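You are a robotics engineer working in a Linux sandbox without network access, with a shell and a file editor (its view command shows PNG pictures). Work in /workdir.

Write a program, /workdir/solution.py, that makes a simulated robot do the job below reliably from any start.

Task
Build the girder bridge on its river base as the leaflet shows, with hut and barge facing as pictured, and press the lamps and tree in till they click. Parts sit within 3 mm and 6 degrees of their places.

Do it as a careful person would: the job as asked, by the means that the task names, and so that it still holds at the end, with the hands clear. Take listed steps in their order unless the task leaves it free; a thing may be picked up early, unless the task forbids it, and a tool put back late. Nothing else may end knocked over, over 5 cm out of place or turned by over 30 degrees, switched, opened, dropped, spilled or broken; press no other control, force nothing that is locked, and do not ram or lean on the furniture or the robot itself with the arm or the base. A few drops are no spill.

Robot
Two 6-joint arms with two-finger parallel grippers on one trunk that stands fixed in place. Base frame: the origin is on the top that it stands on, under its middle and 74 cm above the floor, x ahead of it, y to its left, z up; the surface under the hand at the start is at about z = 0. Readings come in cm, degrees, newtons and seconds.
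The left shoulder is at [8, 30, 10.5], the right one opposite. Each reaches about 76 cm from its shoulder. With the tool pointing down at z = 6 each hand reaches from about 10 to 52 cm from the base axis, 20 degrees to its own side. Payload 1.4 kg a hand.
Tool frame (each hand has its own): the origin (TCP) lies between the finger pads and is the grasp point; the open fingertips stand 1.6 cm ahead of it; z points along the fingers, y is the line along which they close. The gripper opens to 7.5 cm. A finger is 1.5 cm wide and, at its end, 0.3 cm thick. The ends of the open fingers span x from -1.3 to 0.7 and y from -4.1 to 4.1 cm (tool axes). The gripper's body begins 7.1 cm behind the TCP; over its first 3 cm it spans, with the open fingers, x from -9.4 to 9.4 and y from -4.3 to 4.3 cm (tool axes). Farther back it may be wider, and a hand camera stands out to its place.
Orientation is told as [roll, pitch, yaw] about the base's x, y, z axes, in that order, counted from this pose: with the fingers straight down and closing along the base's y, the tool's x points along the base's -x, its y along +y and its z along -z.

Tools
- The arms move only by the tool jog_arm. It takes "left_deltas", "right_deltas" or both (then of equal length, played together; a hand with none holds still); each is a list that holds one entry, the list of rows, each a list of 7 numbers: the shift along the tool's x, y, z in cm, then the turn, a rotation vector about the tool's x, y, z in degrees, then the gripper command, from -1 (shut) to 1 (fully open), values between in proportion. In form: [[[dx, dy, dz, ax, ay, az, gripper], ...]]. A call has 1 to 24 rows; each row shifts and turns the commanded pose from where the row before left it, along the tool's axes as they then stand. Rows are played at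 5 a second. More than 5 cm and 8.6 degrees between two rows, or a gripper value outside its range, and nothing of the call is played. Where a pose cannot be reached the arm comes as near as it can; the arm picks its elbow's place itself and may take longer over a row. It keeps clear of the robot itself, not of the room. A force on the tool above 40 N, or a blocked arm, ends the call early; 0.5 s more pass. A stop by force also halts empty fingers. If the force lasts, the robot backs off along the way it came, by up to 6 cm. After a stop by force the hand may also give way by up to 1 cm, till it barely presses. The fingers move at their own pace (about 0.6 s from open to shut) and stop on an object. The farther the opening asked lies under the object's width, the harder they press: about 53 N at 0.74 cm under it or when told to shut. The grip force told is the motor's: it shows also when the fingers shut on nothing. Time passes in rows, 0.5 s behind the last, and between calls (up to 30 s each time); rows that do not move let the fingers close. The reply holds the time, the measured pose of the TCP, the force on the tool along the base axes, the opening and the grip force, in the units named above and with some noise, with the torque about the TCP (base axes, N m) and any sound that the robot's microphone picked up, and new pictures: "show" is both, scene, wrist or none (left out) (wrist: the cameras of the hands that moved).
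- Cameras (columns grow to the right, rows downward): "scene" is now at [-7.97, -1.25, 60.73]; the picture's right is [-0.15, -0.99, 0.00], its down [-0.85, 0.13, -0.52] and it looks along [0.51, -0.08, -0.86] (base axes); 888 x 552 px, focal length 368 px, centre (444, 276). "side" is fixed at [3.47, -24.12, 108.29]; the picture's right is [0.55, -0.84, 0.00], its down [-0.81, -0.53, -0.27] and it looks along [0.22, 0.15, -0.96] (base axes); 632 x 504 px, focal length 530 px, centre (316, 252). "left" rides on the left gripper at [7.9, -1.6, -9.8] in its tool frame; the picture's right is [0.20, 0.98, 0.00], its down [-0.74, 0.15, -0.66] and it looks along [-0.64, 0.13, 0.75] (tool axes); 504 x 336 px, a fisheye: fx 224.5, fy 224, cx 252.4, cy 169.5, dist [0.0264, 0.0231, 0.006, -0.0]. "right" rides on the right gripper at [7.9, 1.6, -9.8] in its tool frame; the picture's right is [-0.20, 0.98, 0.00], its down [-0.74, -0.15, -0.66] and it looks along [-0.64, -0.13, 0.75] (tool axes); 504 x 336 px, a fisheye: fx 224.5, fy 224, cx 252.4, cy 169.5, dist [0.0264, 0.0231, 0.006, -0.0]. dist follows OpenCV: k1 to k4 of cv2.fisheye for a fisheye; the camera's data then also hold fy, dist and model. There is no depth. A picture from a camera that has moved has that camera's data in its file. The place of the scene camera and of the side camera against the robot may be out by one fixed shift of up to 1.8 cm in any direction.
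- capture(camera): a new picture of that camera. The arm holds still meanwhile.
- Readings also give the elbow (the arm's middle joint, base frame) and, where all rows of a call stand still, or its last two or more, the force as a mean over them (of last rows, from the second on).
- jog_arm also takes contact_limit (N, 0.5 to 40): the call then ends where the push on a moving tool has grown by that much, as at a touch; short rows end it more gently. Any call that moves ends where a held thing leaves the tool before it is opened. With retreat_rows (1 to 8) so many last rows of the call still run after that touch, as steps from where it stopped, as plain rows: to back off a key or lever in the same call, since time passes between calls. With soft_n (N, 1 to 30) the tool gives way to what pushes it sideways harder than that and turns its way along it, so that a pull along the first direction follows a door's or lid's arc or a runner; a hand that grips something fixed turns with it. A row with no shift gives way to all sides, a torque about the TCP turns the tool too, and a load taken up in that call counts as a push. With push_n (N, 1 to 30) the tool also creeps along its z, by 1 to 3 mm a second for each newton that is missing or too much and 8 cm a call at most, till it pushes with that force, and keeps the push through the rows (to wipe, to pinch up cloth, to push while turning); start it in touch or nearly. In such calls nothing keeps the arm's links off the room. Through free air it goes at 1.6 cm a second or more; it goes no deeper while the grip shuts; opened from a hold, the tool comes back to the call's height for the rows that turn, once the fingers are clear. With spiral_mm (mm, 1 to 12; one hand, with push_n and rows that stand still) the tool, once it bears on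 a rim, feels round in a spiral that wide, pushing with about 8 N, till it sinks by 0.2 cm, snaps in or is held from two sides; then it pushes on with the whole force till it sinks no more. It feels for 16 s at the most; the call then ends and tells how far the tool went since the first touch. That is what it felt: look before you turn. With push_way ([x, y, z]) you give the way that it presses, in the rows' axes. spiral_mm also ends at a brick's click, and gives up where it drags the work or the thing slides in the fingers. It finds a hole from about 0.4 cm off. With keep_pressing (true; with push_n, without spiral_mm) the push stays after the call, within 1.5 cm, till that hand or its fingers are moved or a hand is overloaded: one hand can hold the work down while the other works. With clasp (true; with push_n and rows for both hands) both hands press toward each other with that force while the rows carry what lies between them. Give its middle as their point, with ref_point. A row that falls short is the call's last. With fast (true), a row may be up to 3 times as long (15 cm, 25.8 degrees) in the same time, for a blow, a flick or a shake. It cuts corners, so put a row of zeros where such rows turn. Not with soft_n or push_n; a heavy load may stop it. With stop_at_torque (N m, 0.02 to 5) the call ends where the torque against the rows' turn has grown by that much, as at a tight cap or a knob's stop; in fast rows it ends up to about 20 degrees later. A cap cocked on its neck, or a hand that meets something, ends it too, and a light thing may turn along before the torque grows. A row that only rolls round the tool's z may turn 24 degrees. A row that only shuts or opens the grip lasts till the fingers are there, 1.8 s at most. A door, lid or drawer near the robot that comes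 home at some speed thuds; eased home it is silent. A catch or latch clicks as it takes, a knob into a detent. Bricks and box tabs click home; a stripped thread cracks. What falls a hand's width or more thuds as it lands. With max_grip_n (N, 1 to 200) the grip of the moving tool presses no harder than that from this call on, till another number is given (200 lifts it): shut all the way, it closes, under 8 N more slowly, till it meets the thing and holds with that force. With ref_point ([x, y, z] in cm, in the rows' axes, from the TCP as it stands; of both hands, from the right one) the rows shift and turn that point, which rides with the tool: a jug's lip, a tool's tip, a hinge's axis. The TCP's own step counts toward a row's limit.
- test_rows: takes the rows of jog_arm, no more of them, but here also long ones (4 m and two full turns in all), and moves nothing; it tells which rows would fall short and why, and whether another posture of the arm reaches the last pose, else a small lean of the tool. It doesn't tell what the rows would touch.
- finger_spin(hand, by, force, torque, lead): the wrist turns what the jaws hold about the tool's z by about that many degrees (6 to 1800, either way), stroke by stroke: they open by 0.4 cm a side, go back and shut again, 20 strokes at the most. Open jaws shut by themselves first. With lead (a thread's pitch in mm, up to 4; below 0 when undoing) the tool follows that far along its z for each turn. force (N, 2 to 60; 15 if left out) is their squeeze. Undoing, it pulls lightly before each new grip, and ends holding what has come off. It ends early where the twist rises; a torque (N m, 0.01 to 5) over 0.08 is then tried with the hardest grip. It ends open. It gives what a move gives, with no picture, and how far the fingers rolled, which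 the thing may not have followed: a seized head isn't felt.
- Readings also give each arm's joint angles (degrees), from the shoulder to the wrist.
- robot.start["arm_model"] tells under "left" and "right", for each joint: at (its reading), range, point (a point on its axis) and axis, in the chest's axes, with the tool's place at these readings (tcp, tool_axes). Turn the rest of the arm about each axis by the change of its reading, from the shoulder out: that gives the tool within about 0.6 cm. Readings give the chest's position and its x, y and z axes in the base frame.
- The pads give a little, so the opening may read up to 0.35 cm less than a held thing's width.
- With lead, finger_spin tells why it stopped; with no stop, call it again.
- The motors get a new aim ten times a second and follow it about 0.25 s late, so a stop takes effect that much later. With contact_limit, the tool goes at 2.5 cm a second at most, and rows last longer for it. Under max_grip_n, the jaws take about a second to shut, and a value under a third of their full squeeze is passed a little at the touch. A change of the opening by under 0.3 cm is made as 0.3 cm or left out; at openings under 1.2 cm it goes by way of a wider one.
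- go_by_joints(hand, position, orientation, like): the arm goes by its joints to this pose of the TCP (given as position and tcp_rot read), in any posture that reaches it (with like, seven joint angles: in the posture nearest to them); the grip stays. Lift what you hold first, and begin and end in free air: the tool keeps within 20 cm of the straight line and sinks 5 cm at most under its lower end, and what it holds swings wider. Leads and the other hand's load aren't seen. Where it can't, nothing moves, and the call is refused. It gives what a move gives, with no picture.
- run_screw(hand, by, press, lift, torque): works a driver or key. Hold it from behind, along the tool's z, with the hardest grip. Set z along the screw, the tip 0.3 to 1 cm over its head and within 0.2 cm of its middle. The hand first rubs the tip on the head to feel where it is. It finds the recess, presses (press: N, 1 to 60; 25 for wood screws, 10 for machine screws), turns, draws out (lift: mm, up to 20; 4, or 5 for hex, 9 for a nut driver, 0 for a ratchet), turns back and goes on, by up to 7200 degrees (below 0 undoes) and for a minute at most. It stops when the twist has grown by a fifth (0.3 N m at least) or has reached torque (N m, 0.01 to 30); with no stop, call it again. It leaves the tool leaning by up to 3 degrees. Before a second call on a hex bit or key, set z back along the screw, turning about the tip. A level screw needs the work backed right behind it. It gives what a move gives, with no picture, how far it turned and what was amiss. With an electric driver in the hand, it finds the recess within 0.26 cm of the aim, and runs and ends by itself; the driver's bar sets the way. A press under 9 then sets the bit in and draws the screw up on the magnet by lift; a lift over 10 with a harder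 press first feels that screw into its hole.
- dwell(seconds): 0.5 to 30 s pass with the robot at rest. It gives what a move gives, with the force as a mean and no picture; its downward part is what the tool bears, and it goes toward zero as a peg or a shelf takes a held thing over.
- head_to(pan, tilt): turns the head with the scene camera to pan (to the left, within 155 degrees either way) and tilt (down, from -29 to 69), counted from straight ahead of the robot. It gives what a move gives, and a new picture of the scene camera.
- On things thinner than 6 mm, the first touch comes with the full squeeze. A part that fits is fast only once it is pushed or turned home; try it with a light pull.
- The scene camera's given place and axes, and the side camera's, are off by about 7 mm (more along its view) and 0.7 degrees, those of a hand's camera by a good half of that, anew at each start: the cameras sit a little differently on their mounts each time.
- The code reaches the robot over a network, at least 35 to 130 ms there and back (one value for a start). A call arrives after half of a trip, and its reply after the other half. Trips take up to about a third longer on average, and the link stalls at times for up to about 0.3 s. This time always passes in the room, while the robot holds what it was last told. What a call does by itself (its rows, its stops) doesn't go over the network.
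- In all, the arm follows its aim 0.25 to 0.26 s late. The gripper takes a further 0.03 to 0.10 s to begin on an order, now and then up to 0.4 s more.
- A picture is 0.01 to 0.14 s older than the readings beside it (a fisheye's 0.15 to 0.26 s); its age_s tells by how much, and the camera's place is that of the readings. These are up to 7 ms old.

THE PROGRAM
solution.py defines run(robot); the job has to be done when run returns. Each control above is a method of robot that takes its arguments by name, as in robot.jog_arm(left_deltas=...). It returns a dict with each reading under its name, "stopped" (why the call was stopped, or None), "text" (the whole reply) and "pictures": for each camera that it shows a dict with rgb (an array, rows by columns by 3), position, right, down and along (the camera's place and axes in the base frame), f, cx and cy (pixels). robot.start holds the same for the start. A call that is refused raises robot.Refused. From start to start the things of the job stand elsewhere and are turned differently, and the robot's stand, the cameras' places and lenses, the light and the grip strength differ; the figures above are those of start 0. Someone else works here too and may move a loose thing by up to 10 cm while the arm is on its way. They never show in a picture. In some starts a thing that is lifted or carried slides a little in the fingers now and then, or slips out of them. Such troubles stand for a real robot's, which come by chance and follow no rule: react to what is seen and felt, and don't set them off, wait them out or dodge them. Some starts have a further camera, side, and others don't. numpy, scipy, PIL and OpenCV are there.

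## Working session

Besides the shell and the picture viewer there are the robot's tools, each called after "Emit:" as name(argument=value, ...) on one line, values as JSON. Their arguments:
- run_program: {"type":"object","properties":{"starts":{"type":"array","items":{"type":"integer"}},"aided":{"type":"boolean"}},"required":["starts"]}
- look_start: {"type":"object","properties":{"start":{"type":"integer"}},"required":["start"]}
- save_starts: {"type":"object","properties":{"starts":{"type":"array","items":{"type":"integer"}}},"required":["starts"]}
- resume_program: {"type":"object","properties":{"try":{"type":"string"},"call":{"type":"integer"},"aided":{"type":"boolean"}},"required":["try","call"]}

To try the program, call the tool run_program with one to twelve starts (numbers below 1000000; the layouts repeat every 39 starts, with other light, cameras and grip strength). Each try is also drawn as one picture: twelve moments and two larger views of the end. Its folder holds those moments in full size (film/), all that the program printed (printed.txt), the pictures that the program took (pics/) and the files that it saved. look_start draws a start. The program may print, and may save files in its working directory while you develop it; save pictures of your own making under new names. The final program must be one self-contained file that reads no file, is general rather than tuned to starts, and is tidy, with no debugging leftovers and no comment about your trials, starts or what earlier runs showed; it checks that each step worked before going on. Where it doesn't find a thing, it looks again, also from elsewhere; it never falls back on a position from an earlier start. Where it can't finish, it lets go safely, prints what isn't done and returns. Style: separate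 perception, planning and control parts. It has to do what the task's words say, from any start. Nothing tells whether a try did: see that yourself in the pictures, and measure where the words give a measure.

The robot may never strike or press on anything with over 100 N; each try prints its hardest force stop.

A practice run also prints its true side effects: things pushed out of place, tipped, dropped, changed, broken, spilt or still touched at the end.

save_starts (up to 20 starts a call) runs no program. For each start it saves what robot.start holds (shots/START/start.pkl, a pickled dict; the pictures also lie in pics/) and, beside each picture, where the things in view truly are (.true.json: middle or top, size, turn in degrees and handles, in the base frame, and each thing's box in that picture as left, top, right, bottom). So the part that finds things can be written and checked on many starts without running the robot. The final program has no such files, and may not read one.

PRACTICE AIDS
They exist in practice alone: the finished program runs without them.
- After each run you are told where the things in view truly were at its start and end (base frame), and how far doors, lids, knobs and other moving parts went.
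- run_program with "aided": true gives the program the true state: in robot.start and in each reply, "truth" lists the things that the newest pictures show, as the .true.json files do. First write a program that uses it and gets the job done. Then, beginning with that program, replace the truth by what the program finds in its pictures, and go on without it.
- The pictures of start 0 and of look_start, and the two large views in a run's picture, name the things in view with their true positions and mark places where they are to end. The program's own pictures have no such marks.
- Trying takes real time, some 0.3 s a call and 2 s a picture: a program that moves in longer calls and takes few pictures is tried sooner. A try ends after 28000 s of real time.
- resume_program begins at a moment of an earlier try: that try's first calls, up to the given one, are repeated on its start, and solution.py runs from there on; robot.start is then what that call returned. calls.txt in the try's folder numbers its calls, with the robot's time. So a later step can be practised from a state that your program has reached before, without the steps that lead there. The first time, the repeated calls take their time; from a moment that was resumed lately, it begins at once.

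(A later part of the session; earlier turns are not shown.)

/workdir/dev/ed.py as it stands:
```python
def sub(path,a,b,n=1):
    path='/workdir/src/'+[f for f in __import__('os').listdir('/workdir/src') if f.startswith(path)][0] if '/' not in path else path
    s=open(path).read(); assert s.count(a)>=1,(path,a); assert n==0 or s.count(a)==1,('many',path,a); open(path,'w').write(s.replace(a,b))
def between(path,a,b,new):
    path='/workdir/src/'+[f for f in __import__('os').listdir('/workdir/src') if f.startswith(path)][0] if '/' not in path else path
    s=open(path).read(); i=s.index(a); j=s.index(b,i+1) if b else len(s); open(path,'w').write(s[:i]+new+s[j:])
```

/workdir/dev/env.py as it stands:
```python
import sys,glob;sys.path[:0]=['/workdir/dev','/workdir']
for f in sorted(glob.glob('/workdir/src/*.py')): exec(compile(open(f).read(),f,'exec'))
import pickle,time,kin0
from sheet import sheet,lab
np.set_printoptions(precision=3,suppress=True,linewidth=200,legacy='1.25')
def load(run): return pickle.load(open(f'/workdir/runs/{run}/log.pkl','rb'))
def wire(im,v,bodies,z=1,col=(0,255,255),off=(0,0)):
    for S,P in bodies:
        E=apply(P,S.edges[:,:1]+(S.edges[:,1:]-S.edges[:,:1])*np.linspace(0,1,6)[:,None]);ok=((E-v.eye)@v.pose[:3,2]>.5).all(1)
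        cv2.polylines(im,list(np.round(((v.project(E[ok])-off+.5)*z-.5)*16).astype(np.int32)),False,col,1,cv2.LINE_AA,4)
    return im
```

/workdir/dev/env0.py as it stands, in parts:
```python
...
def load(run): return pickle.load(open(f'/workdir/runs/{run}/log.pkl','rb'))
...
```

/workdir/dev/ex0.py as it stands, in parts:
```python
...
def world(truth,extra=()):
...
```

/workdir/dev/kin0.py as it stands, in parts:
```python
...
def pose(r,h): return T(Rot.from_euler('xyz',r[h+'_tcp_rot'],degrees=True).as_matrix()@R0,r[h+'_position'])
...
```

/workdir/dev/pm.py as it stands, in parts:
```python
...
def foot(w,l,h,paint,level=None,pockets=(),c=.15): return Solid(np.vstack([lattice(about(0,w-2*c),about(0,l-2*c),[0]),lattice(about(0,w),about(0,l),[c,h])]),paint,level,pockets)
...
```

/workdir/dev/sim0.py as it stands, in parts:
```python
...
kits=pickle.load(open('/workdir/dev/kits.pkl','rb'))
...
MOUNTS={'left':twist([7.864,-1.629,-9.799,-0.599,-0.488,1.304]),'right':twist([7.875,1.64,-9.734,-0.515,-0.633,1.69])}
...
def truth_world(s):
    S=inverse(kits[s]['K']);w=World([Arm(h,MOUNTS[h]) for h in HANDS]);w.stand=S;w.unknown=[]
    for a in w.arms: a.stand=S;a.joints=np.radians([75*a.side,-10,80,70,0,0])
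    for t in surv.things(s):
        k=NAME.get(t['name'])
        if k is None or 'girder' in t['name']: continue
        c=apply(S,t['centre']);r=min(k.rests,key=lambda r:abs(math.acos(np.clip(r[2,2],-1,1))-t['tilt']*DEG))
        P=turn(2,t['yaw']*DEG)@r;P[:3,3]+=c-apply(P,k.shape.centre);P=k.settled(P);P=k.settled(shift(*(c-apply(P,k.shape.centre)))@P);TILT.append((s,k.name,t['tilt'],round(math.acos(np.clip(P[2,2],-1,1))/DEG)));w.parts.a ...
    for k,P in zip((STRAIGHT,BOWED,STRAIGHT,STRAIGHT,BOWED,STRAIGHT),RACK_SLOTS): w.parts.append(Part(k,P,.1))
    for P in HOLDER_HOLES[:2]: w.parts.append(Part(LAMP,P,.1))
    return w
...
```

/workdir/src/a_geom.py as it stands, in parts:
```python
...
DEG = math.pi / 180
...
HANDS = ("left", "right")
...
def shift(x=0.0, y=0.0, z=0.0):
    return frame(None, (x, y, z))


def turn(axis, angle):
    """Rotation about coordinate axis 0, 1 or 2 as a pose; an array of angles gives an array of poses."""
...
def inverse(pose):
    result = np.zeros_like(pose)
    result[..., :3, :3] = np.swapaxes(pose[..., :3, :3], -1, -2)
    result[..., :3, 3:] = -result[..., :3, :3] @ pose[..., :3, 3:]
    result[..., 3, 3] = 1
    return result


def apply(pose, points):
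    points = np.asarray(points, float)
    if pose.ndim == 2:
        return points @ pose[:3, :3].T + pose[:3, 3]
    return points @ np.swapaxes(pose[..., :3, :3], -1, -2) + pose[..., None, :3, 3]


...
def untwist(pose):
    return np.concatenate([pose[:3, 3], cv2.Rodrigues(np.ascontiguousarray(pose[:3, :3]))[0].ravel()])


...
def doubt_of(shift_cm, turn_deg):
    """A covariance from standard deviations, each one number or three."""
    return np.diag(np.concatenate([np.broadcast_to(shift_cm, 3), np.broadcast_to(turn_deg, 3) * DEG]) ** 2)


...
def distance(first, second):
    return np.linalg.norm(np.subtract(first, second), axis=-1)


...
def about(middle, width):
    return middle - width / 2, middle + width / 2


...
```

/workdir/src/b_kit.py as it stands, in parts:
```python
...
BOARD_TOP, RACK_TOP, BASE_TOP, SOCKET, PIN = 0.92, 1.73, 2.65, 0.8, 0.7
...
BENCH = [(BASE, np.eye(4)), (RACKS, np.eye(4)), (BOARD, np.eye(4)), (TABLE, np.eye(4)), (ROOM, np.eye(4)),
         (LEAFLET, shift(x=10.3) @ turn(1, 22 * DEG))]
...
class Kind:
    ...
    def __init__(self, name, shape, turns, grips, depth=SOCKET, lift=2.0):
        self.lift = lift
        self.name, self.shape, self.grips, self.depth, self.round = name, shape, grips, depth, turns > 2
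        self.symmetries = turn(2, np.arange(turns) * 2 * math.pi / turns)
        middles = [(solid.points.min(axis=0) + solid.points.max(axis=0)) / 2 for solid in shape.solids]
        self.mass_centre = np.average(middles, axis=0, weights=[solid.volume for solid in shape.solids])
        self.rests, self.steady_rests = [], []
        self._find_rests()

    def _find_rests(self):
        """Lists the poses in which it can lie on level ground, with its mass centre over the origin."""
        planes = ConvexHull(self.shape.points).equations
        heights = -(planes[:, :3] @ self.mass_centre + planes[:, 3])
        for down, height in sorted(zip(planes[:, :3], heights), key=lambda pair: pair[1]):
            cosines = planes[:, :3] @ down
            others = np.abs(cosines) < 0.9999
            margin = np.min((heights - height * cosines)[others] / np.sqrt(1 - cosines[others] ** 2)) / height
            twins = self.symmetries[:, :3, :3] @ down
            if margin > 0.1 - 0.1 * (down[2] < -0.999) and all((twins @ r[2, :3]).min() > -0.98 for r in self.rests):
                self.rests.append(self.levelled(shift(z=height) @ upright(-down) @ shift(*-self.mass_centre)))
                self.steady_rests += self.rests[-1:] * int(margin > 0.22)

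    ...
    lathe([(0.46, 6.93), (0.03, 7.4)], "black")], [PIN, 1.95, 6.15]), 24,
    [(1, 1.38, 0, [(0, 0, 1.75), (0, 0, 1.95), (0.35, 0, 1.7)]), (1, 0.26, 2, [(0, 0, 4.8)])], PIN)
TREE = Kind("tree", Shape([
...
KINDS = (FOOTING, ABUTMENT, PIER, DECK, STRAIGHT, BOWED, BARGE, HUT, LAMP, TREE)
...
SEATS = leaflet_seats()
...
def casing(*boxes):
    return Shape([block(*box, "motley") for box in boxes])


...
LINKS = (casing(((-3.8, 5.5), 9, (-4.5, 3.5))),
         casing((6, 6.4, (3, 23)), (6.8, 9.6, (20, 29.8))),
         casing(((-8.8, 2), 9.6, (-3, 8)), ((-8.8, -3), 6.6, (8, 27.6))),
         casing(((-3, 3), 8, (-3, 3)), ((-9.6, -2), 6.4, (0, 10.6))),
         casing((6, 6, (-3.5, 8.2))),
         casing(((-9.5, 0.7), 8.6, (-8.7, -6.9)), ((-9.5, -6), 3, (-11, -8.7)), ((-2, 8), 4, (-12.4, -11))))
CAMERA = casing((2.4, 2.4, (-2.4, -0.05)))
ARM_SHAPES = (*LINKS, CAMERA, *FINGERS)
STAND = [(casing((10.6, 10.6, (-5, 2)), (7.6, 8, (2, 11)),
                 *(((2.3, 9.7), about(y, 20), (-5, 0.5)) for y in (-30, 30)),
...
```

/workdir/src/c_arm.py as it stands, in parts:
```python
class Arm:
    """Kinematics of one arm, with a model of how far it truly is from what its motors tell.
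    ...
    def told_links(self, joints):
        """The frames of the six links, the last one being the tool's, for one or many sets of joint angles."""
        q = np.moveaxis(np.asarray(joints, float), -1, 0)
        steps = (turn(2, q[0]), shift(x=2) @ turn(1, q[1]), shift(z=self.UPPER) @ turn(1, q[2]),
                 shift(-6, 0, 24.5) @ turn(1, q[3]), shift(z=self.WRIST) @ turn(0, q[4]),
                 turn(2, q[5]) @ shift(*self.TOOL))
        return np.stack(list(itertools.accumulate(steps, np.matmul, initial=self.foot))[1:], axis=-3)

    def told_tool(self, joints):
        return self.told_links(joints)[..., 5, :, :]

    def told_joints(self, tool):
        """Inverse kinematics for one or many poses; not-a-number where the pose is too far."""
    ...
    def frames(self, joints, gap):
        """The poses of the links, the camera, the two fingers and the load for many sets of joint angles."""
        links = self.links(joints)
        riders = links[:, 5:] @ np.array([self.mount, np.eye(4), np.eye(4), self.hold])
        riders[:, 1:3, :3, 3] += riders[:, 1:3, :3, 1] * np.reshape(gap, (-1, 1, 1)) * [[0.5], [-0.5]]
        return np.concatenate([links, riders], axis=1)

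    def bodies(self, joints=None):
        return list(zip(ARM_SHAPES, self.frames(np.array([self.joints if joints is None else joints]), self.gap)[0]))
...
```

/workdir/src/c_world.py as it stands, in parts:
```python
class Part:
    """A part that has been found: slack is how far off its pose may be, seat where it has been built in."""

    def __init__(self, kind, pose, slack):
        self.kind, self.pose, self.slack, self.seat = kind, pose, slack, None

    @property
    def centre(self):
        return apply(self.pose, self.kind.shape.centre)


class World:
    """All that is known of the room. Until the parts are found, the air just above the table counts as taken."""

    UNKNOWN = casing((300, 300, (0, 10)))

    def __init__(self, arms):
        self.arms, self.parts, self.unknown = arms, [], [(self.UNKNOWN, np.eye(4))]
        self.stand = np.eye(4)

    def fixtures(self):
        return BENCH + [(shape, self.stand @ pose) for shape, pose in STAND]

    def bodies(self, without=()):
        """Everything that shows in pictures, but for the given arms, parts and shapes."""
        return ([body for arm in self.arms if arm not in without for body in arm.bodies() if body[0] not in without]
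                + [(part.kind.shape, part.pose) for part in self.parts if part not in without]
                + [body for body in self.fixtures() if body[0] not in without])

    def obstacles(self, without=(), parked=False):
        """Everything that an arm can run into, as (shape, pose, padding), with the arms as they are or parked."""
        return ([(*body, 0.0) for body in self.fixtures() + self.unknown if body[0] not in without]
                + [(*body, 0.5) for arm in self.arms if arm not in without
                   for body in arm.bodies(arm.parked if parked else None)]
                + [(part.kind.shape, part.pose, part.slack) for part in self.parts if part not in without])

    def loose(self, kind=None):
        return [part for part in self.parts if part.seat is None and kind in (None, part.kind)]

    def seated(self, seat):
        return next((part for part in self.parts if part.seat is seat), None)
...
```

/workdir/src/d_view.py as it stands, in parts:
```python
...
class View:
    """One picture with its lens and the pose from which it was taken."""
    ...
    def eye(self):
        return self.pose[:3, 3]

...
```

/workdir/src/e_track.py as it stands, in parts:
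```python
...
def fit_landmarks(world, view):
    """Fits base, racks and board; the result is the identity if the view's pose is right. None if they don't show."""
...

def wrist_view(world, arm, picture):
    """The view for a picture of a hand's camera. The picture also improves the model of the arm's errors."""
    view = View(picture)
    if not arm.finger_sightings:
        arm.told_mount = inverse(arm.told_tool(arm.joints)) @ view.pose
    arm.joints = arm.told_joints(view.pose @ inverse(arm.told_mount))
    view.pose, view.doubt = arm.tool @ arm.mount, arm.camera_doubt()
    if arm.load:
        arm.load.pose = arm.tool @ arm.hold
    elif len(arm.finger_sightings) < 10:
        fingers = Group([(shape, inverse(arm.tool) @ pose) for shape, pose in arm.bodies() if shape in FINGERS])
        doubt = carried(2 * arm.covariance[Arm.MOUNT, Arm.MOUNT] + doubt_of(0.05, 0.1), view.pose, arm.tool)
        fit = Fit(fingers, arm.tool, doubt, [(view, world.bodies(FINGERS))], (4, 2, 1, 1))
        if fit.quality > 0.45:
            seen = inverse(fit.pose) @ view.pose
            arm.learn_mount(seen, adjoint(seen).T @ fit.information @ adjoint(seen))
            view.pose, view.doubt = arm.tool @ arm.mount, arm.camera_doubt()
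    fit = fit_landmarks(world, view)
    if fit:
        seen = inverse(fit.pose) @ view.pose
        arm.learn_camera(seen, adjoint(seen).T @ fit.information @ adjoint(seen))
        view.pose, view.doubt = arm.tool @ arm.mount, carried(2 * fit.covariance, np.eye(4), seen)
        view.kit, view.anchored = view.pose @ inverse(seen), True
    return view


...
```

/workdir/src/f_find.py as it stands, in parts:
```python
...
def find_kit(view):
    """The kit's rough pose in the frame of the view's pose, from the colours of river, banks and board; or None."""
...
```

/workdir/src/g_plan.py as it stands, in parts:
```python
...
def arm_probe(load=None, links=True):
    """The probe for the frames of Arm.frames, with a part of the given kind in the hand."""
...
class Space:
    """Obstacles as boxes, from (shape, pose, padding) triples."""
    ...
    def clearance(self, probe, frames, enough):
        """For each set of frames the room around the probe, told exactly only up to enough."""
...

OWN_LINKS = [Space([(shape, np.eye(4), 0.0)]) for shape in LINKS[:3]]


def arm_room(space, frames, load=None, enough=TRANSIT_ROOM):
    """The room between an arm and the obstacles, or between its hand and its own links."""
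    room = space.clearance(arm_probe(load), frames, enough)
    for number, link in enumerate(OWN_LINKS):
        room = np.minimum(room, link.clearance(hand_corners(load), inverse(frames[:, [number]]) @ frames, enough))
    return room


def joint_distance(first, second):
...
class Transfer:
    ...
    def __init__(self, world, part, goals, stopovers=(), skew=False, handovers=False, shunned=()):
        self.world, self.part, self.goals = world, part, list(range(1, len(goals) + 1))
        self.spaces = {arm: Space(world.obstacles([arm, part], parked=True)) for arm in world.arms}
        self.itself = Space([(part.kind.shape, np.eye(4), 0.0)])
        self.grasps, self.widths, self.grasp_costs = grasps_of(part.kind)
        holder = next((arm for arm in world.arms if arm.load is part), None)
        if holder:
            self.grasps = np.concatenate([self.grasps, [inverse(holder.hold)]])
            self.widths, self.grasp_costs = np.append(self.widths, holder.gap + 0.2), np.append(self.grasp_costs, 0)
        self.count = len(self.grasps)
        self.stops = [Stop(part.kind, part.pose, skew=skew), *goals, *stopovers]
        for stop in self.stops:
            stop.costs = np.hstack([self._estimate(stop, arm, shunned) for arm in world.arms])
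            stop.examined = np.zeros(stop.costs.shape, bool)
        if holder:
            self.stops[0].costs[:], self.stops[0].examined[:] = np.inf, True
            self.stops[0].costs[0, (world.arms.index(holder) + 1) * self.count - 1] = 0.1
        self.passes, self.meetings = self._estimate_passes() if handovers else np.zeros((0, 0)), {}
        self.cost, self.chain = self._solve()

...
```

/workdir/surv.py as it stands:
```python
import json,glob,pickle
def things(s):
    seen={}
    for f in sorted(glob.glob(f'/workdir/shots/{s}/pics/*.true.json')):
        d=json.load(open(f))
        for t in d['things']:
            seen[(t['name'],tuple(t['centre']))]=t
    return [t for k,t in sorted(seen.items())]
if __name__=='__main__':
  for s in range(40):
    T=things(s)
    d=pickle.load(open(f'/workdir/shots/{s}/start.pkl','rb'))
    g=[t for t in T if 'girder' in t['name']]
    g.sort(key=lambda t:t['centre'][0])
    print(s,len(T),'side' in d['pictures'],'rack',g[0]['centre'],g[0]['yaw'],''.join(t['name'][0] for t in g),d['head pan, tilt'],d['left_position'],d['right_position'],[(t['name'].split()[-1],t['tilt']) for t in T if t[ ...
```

```bash
cd /workdir && grep -n -A48 "SEAT rear left straight" runs/007_start29/log.txt | grep -v "picture\|fit land" | cut -c1-170; tail -2 runs/007_start29/log.txt
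```

```text
609:SEAT rear left straight girder (4.193521440029144, [('left', 0, 0.7), ('left', 0, 0.7)])
610-   402.6 l 12 {'fast': True} miss [ 2.1  -0.17  1.11] F [-1.  -0.8 -0.1] gap 6.7 0.0  left joints allow a turn about the tool's z of: [190.0, -50.0]
611-   406.1 l 12 {'fast': True} miss [ 1.67 -0.55  2.68] F [-2.54 -3.37  0.99] gap 6.7 0.0  left joints allow a turn about the tool's z of: [170.0, -70.0]
612-   407.4 l 0 {} miss  F [-2.29 -2.77 -0.39] gap 2.1 0.1  left joints allow a turn about the tool's z of: [170.0, -70.0]
615-      fit straight girder q0.57 n146 [ 1.29 -1.71 -0.01  0.05 -0.42  0.11]
616-   409.7 l 5 {} miss [-1.06 -1.31 -1.02] F [1.86 2.63 0.67] gap 2.1 0.0  left joints allow a turn about the tool's z of: [170.0, -70.0]
617-   410.9 l 1 {} miss [1.1  1.03 1.02] F [-3.42 -4.09 -0.74] gap 2.1 0.0  left joints allow a turn about the tool's z of: [170.0, -70.0]
618-   412.1 l 1 {} miss [ 0.26  0.94 -0.75] F [-2.69 -2.03 -0.28] gap 2.1 0.1  left joints allow a turn about the tool's z of: [170.0, -70.0]
621-      fit straight girder q0.49 n130 [-0.78 -0.22 -0.35  0.37  0.14  0.03]
622-  grasp err [-1.57  0.37  0.07  0.28 -0.01 -0.04]
623-   413.5 l 0 {} miss  F [0.5  0.42 0.37] gap 0.6 54.0  left joints allow a turn about the tool's z of: [170.0, -70.0]
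624-  width 0.7 0.6
625-   415.3 l 4 {} miss [-0.06 -0.47 -0.5 ] F [-1.38 -1.39 -1.2 ] gap 0.6 53.1  left joints allow a turn about the tool's z of: [170.0, -70.0]
628-      fit straight girder q0.53 n105 [-0.06  0.23  0.12  0.7  -0.09 -0.33]
629-   419.0 l 14 {'fast': True} miss [ 0.87 -1.   -0.5 ] F [ 0.   0.2 -0.9] gap 0.6 53.0  left joints allow a turn about the tool's z of: [100.0, -140.0]
630-   423.2 l 16 {'fast': True} miss [0.94 1.21 0.79] F [2.31 0.57 0.78] gap 0.6 53.0  left joints allow a turn about the tool's z of: [20.0, -20.0]
633-      fit straight girder q0.44 n106 [-0.16 -1.16  0.18 -2.01  0.05  0.07]
634-      fit straight girder q0.44 n106 [-0.2  -1.16  0.25 -2.    0.09  0.08]
635-      fit straight girder q0.40 n105 [-0.18 -0.11  0.13 -0.07  0.12 -0.01]
636-      fit straight girder q0.40 n105 [-0.17 -0.11  0.12 -0.06  0.12 -0.01]
637-      fit group q0.27 n419 [ 2.27 -2.15 -1.11  0.14  0.34 -1.62]
638-  part vs seat [-0.05  1.04 20.67] [-1.89  0.42  0.37]
639-   425.3 l 3 {} miss [-0.39  1.5  -0.27] F [ 4.7  -0.06  1.47] gap 0.6 52.9  left joints allow a turn about the tool's z of: [20.0, -60.0]
642-      fit straight girder q0.44 n105 [ 0.03  0.28  0.19  0.5  -0.16 -0.06]
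643-      fit straight girder q0.45 n106 [-0.06  0.23  0.67  0.55 -0.21 -0.08]
644-      fit straight girder q0.45 n106 [-0.06  0.23  0.67  0.55 -0.21 -0.08]
645-      fit straight girder q0.45 n106 [-0.07  0.23  0.68  0.55 -0.21 -0.08]
646-      fit group q0.22 n409 [-2.46 -1.16  0.56 -0.01  0.   -0.08]
647-  part vs seat [-0.14  0.01 12.  ] [ 0.33 -0.04 -0.38]
648-   428.1 l 6 {} miss [0.71 0.53 1.65] F [0.47 0.64 2.74] gap 0.6 53.0  left joints allow a turn about the tool's z of: [20.0, -210.0]
651-      fit straight girder q0.45 n106 [-0.23  0.71  0.15  1.34  0.28 -0.09]
652-      fit straight girder q0.45 n106 [-0.32  0.65  0.56  1.36  0.26 -0.12]
653-      fit straight girder q0.45 n106 [-0.32  0.64  0.57  1.35  0.26 -0.12]
654-      fit straight girder q0.45 n106 [-0.32  0.65  0.58  1.36  0.25 -0.12]
655-      fit group q0.45 n414 [ 0.82 -1.54 -0.76  0.09  0.52 -0.2 ]
656-  part vs seat [-0.06 -0.59  1.26] [1.82 0.8  0.13]
657-   430.1 l 2 {} miss [0.42 0.85 1.23] F [2.98 0.48 7.52] gap 0.6 53.0  left joints allow a turn about the tool's z of: [20.0, -210.0]
SEAT tree None
cpu 54.268430906
```

```bash
cd /workdir/dev && python - <<'E'
from ed import *
sub('c_arm','''        """The poses of the links, the camera, the two fingers and the load for many sets of joint angles."""
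        links = self.links(joints)
''','''        """The poses of the links, the camera, the two fingers and the load for many sets of joint angles.

        Two more follow: where, seen from the hand, the robot takes its own base and this arm's upper link to be.
        """
        links, told = self.links(joints), self.told_links(joints)
        believed = links[:, 5:] @ inverse(told[:, 5:])
''')
sub('c_arm','np.concatenate([links, riders], axis=1)','np.concatenate([links, riders, believed, believed @ told[:, 1:2]], axis=1)')
sub('b_kit','''ARM_SHAPES = (*LINKS''','''BARRED = (casing(*(((1.5, 10.5), about(y, 22.4), (-5, 6.9)) for y in (-30, 30))), casing((9, 7.4, (-4.5, 23))))
ARM_SHAPES = (*LINKS''')
sub('g_plan','''for shape in LINKS[:3]]
''','''for shape in LINKS[:3]]
BARRED_ZONES = [Space([(shape, np.eye(4), 0.0)]) for shape in BARRED]
''')
sub('g_plan','''or between its hand and its own links."""''','''or between its hand and its own links or the zones barred to it."""''')
sub('g_plan','''inverse(frames[:, [number]]) @ frames, enough))
    return room''','''inverse(frames[:, [number]]) @ frames, enough))
    for number, zone in enumerate(BARRED_ZONES, 10):
        room = np.minimum(room, zone.clearance(arm_probe(None, False), inverse(frames[:, [number]]) @ frames, enough))
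    return room''')
E
python - <<'E'
from sim0 import *
for s in range(39):
    d=pickle.load(open(f'/workdir/shots/{s}/start.pkl','rb'))
    if abs(d['left_position'][1]-30)>2: print(s,d['left_position'],d['left_joint angles'],d['right_position'],kits[s]['K'][:2,3],d['head pan, tilt'])
print([(round(kits[s]['K'][1,3]),round(pickle.load(open(f'/workdir/shots/{s}/start.pkl','rb'))['head pan, tilt'][0])) for s in range(39)])
a=Arm('left',MOUNTS['left']);print(a.told_tool(a.parked)[:3,3],a.told_tool(np.radians([0,-15,70,80,0,0]))[:3,3])
E
```

```text
5 [17.76, 53.27, 13.77] [-54.9, 2.2, 0.0, 99.5, 78.0, 90.6, -54.7] [39.85, -29.82, 13.09] [42. 25.] [26.9, 58.4]
8 [19.86, 52.17, 13.15] [-50.3, 3.1, 0.0, 99.9, 76.8, 90.5, -50.2] [39.9, -29.81, 13.08] [42. 15.] [10.2, 61.9]
13 [18.96, 52.66, 13.27] [-52.4, 2.7, 0.0, 100.1, 77.0, 90.3, -52.4] [39.83, -29.78, 13.08] [42. 15.] [16.8, 55.4]
16 [18.72, 62.63, 11.21] [-62.1, 21.1, 0.0, 82.4, 76.1, 90.4, -62.0] [39.89, -29.79, 13.06] [42. 25.] [16.4, 52.8]
22 [15.79, 53.95, 12.87] [-59.0, 1.2, 0.0, 102.7, 76.0, 90.5, -58.9] [39.9, -29.79, 13.07] [42. 25.] [22.2, 54.8]
23 [15.82, 53.88, 14.07] [-58.9, 1.1, 0.0, 99.9, 78.7, 90.6, -58.3] [39.97, -29.78, 13.07] [42. 25.] [13.9, 54.9]
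26 [15.86, 53.93, 13.19] [-59.0, 1.2, 0.0, 101.9, 76.7, 90.4, -58.8] [39.85, -29.79, 13.07] [42. 25.] [15.8, 59.0]
27 [18.74, 62.62, 11.42] [-62.1, 21.1, 0.0, 81.9, 76.7, 90.5, -62.0] [39.86, -29.78, 13.08] [42. 25.] [24.6, 56.8]
28 [15.9, 53.98, 13.55] [-59.0, 1.2, 0.0, 101.1, 77.3, 90.4, -58.8] [39.8, -29.81, 13.08] [42. 25.] [22.0, 52.9]
29 [18.7, 62.64, 11.63] [-62.1, 21.1, 0.0, 81.5, 77.1, 90.5, -62.0] [39.76, -29.75, 13.09] [42. 25.] [11.6, 59.1]
30 [15.83, 53.94, 12.33] [-59.0, 1.2, 0.0, 103.9, 74.7, 90.5, -58.9] [39.9, -29.81, 13.1] [42. 25.] [17.5, 54.2]
33 [15.83, 53.96, 13.81] [-59.0, 1.2, 0.0, 100.5, 78.0, 90.5, -58.8] [39.76, -29.74, 12.96] [42. 25.] [21.8, 57.6]
[(-5, -9), (5, -6), (35, 30), (30, 26), (-10, -17), (25, 27), (0, -11), (5, 0), (15, 10), (-10, -1), (5, 0), (5, 13), (5, 7), (15, 17), (-15, -28), (5, 5), (25, 16), (30, 34), (-15, -14), (40, 32), (-5, 4), (-10, -12), (25, 22), (25, 14), (0, 1), (-5, -9), (25, 16), (25, 25), (25, 22), (25, 12), (25, 18), (-10, -7), (0, -4), (25, 22), (-5, -2), (-15, -24), (-15, -16), (-5, -4), (-5, -10)]
[ 9.319 68.176 22.392] [31.655 30.01  34.865]
```

```bash
cd /workdir/dev && grep -l find_kit *.py; cat $(grep -l find_kit *.py | tail -1); grep -h "gap 0.0\|gap -" ../runs/007*/log.txt | head -3 | cut -c1-200; grep -h -i "sound\|click\|thud" ../runs/00*/*.txt | head -5 | cut -c1-300; grep -h "^\[" ../runs/007*/log.txt
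```

```text
   256.5 r 0 {} miss  F [0.08 0.87 0.93] gap 0.0 37.9  right joints allow a turn about the tool's z of: [260.0, 0.0]
[ 1.3  -0.1  -0.15 -0.1  -1.34 -0.03 -0.06  0.81 -0.3   2.3  -0.84  0.89  0.    0.04  0.11  0.25  0.82  0.71  0.24  0.13  0.05 -0.37  0.29  0.25]
[ 1.01  0.13 -0.1   0.08 -1.37 -0.15 -0.38  0.78 -0.26  1.75 -0.18  0.02  0.    0.04  0.11  0.25  0.76  0.75  0.1   0.11 -0.26 -0.13 -0.56 -0.26]
[ 0.08  0.34 -0.1   0.29 -0.45  0.18  0.44  0.22 -0.76  0.21  1.44 -3.73 -0.    0.03  0.09  0.29  1.04  0.58  0.37 -0.06  0.5  -0.1   0.17 -0.04]
[-0.1  -0.19 -0.09 -0.01 -1.46 -0.18 -0.45  1.19 -0.83 -0.13 -1.95 -0.61  0.    0.04  0.06  0.22  0.97  1.06  0.1   0.06 -0.87 -0.02  0.19 -0.16]
[ 1.24 -0.08 -0.25  0.21 -0.95  0.25  0.62  0.42 -0.44  2.55  2.24  2.42  0.    0.05  0.09  0.22  0.85 -0.44  0.05 -0.12  0.21 -0.13 -0.04 -0.11]
[-0.62 -0.16 -0.2   0.09 -0.87  0.05  0.12  0.04 -0.43 -1.94 -0.17  0.77  0.    0.03  0.09  0.21  0.99  0.29 -0.25  0.2   0.15 -0.06 -0.21  0.46]
```

```bash
cd /workdir/dev && python - <<'E'
from ed import *
# kit: rests, lamp grip
sub('b_kit','''        self.rests, self.steady_rests = [], []
''','''        self.rests, self.steady_rests = [], []
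''')
sub('b_kit','''            if margin > 0.1 - 0.1 * (down[2] < -0.999) and all((twins @ r[2, :3]).min() > -0.98 for r in self.rests):''',
'''            if (margin > 0.22 or down[2] < -0.999) and all((twins @ r[2, :3]).min() > -0.98 for r in self.rests):''')
sub('b_kit',''', (1, 0.26, 2, [(0, 0, 4.8)])], PIN)''','''], PIN)''')
open('/workdir/src/c_world.py','w').write('''
class Part:
    """A part that has been sighted. It is sure once a close look has confirmed it.

    slack is how far off its pose may be, seat where it has been built in, clarity how well the head's camera last
    saw it, and views are the close looks that it has had while in doubt.
    """

    def __init__(self, kind, pose):
        self.kind, self.pose, self.clarity = kind, pose, 0.0
        self.question()

    def question(self):
        self.sure, self.slack, self.seat, self.views = False, 1.0, None, []

    @property
    def centre(self):
        return apply(self.pose, self.kind.shape.centre)


class World:
    """All that is known of the room.

    stand is the robot's base frame, and head what turns the told pose of the head's camera into its true one.
    While parts are sought (wary), all the air just above the table counts as taken.
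    """

    LOW_AIR = casing((300, 300, (0, 10)))

    def __init__(self, arms):
        self.arms, self.parts, self.wary = arms, [], True
        self.stand, self.head = np.eye(4), None

    def place_robot(self, stand):
        self.stand = stand
        for arm in self.arms:
            arm.stand = stand

    def fixtures(self):
        return (BENCH + [(shape, self.stand @ pose) for shape, pose in TRUNK]
                + [(ARM_FOOT, self.stand @ shift(*arm.foot[:2, 3] + arm.errors[:2])) for arm in self.arms])

    def bodies(self, without=()):
        """Everything that shows in pictures, but for the given arms, parts and shapes."""
        return ([body for arm in self.arms if arm not in without for body in arm.bodies() if body[0] not in without]
                + [(part.kind.shape, part.pose) for part in self.parts if part not in without]
                + [body for body in self.fixtures() if body[0] not in without])

    def obstacles(self, without=(), parked=False):
        """Everything that an arm can run into, as (shape, pose, padding), with the arms as they are or parked."""
        return ([(*body, 0.0) for body in self.fixtures() + [(self.LOW_AIR, np.eye(4))] * self.wary if body[0] not in without]
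                + [(*body, 0.5) for arm in self.arms if arm not in without
                   for body in arm.bodies(arm.parked if parked else None)]
                + [(part.kind.shape, part.pose, part.slack) for part in self.parts if part not in without])

    def loose(self, kind=None):
        return [part for part in self.parts if part.sure and part.seat is None and kind in (None, part.kind)]

    def doubtful(self):
        return [part for part in self.parts if not part.sure]

    def seated(self, seat):
        return next((part for part in self.parts if part.seat is seat), None)

    def holder(self, part):
        return next((arm for arm in self.arms if arm.load is part), None)

    def vacant(self, slot, but_for=()):
        return all(distance(part.pose[:3, 3], slot[:3, 3]) > 1.8 for part in self.parts if part not in but_for)

    def missing(self):
        """The kinds of which fewer are sure than the bridge needs."""
        sure = [part.kind for part in self.parts if part.sure]
        return [kind for kind in KINDS if sure.count(kind) < sum(seat.kind is kind for seat in SEATS)]

''')
between('b_kit','STAND = [',None,'''ARM_FOOT = casing((7.4, 20, (-5, 0.5)), (7.6, 7.6, (0, 6)))
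TRUNK = [(casing((10.6, 10.6, (-5, 2)), (7.6, 8, (2, 11))), np.eye(4)),
         (casing((4.5, 4.5, (0, 46))), shift(z=10) @ turn(1, -19 * DEG))]
''')
sub('e_','''def wrist_view(''','''def scene_view(world, picture):
    """The view for a picture of the head's camera, or None. The first one that shows the kit places the robot."""
    view, first = View(picture), world.head is None
    told = view.pose
    if first:
        kit = find_kit(view)
        if kit is None:
            return None
        world.place_robot(inverse(kit))
    view.pose, view.doubt = (world.stand @ told, doubt_of(1.4, 0.9)) if first else (world.head @ told, doubt_of(0.3, 0.4))
    fit = fit_landmarks(world, view)
    if fit:
        view.pose, view.doubt = inverse(fit.pose) @ view.pose, doubt_of(0.1, 0.15)
        world.head = view.pose @ inverse(told)
        if first:
            yaw = turn(2, untwist(world.head)[5])
            world.place_robot(shift(*(view.eye - apply(yaw, told[:3, 3]))[:2]) @ yaw)
    return None if world.head is None else view


def wrist_view(''')
sub('g_','''holder = next((arm for arm in world.arms if arm.load is part), None)''','holder = world.holder(part)')
sub('/workdir/dev/sim0.py','w.stand=S;w.unknown=[]','w.stand=S;w.wary=False')
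sub('/workdir/dev/sim0.py','Part(','part_(',0)
sub('/workdir/dev/sim0.py','TILT=[]','TILT=[]\ndef part_(k,P,s):\n    p=Part(k,P);p.sure=True;p.slack=s;return p')
E
tail -c 300 ../src/b_kit.py | cat -A | tail -3; head -c 100 ../src/c_arm.py | cat -A | head -3
cat > t35.py <<'E'
from sim0 import *
out=[]
for s in range(int(sys.argv[1]),40,2):
    d=pickle.load(open(f'/workdir/shots/{s}/start.pkl','rb'));w=World([Arm(h,MOUNTS[h]) for h in HANDS])
    for a in w.arms: a.joints=a.told_joints(told_tool(d,a.hand))
    v=scene_view(w,d['pictures']['scene'])
    out.append((s,None) if v is None else (s,*(untwist(kits[s]['K']@w.stand)[[0,1,5]]/[1,1,DEG]).round(1),distance(v.eye,kits[s]['scene'][:3,3]).round(1)))
print(out)
E
python t35.py 0 & python t35.py 1; wait
```

```text
ARM_FOOT = casing((7.4, 20, (-5, 0.5)), (7.6, 7.6, (0, 6)))$
TRUNK = [(casing((10.6, 10.6, (-5, 2)), (7.6, 8, (2, 11))), np.eye(4)),$
         (casing((4.5, 4.5, (0, 46))), shift(z=10) @ turn(1, -19 * DEG))]$
class Arm:$
    """Kinematics of one arm, with a model of how far it truly is from what its motors te[(0, 0.5, -0.6, -0.1, 0.1), (2, 0.1, -0.4, -0.1, 0.2), (4, -0.0, -0.1, 0.2, 0.1), (6, 1.6, 0.2, -0.5, 0.1), (8, -0.7, -0.2, 0.7, 0.1), (10, 0.3, -0.6, 0.6, 0.0), (12, 0.1, 0.2, 0.0, 0.2), (14, -0.1, 1.1, -0.1, 0.1), (16, -0.4, 0.4, -0.3, 0.2), (18, 0.1, 0.6, 0.3, 0.0), (20, 0.1, 1.1, 1.0, 0.1), (22, 0.2, 0.2, -0.1, 0.1), (24, 0.5, 0.0, -0.2, 0.1), (26, 0.2, 0.3, 0.2, 0.0), (28, -0.7, -0.5, 0.0, 0.1), (30, 0.2, -0.2, -0.1, 0.1), (32, 0.5, -0.1, -0.2, 0.1), (34, -0.6, 0.2, -0.4, 0.1), (36, -0.2, -0.4, 0.1, 0.0), (38, 0.6, -0.2, -0.1, 0.1)]
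[(1, 0.0, -0.1, -0.2, 0.1), (3, 0.6, 0.3, 0.4, 0.2), (5, -0.9, 0.0, -0.2, 0.1), (7, -0.2, 0.5, 0.0, 0.1), (9, 0.7, 0.1, 0.1, 0.1), (11, -0.2, -0.8, 0.2, 0.2), (13, 0.1, -0.0, -0.0, 0.1), (15, 1.4, 0.3, 1.2, 0.1), (17, -0.4, -0.2, 0.3, 0.2), (19, 0.3, 0.2, 0.2, 0.0), (21, -1.0, -0.5, 0.1, 0.2), (23, 0.1, -0.4, -0.1, 0.1), (25, 0.4, -0.7, -0.7, 0.1), (27, 0.5, 0.2, 0.2, 0.2), (29, 0.4, -0.1, 0.1, 0.1), (31, 1.2, 0.0, 0.1, 0.1), (33, -0.9, -0.0, 0.3, 0.1), (35, 0.2, 0.1, -0.1, 0.1), (37, 0.1, -0.5, 0.3, 0.1), (39, 0.3, 0.4, -0.0, 0.1)]
```

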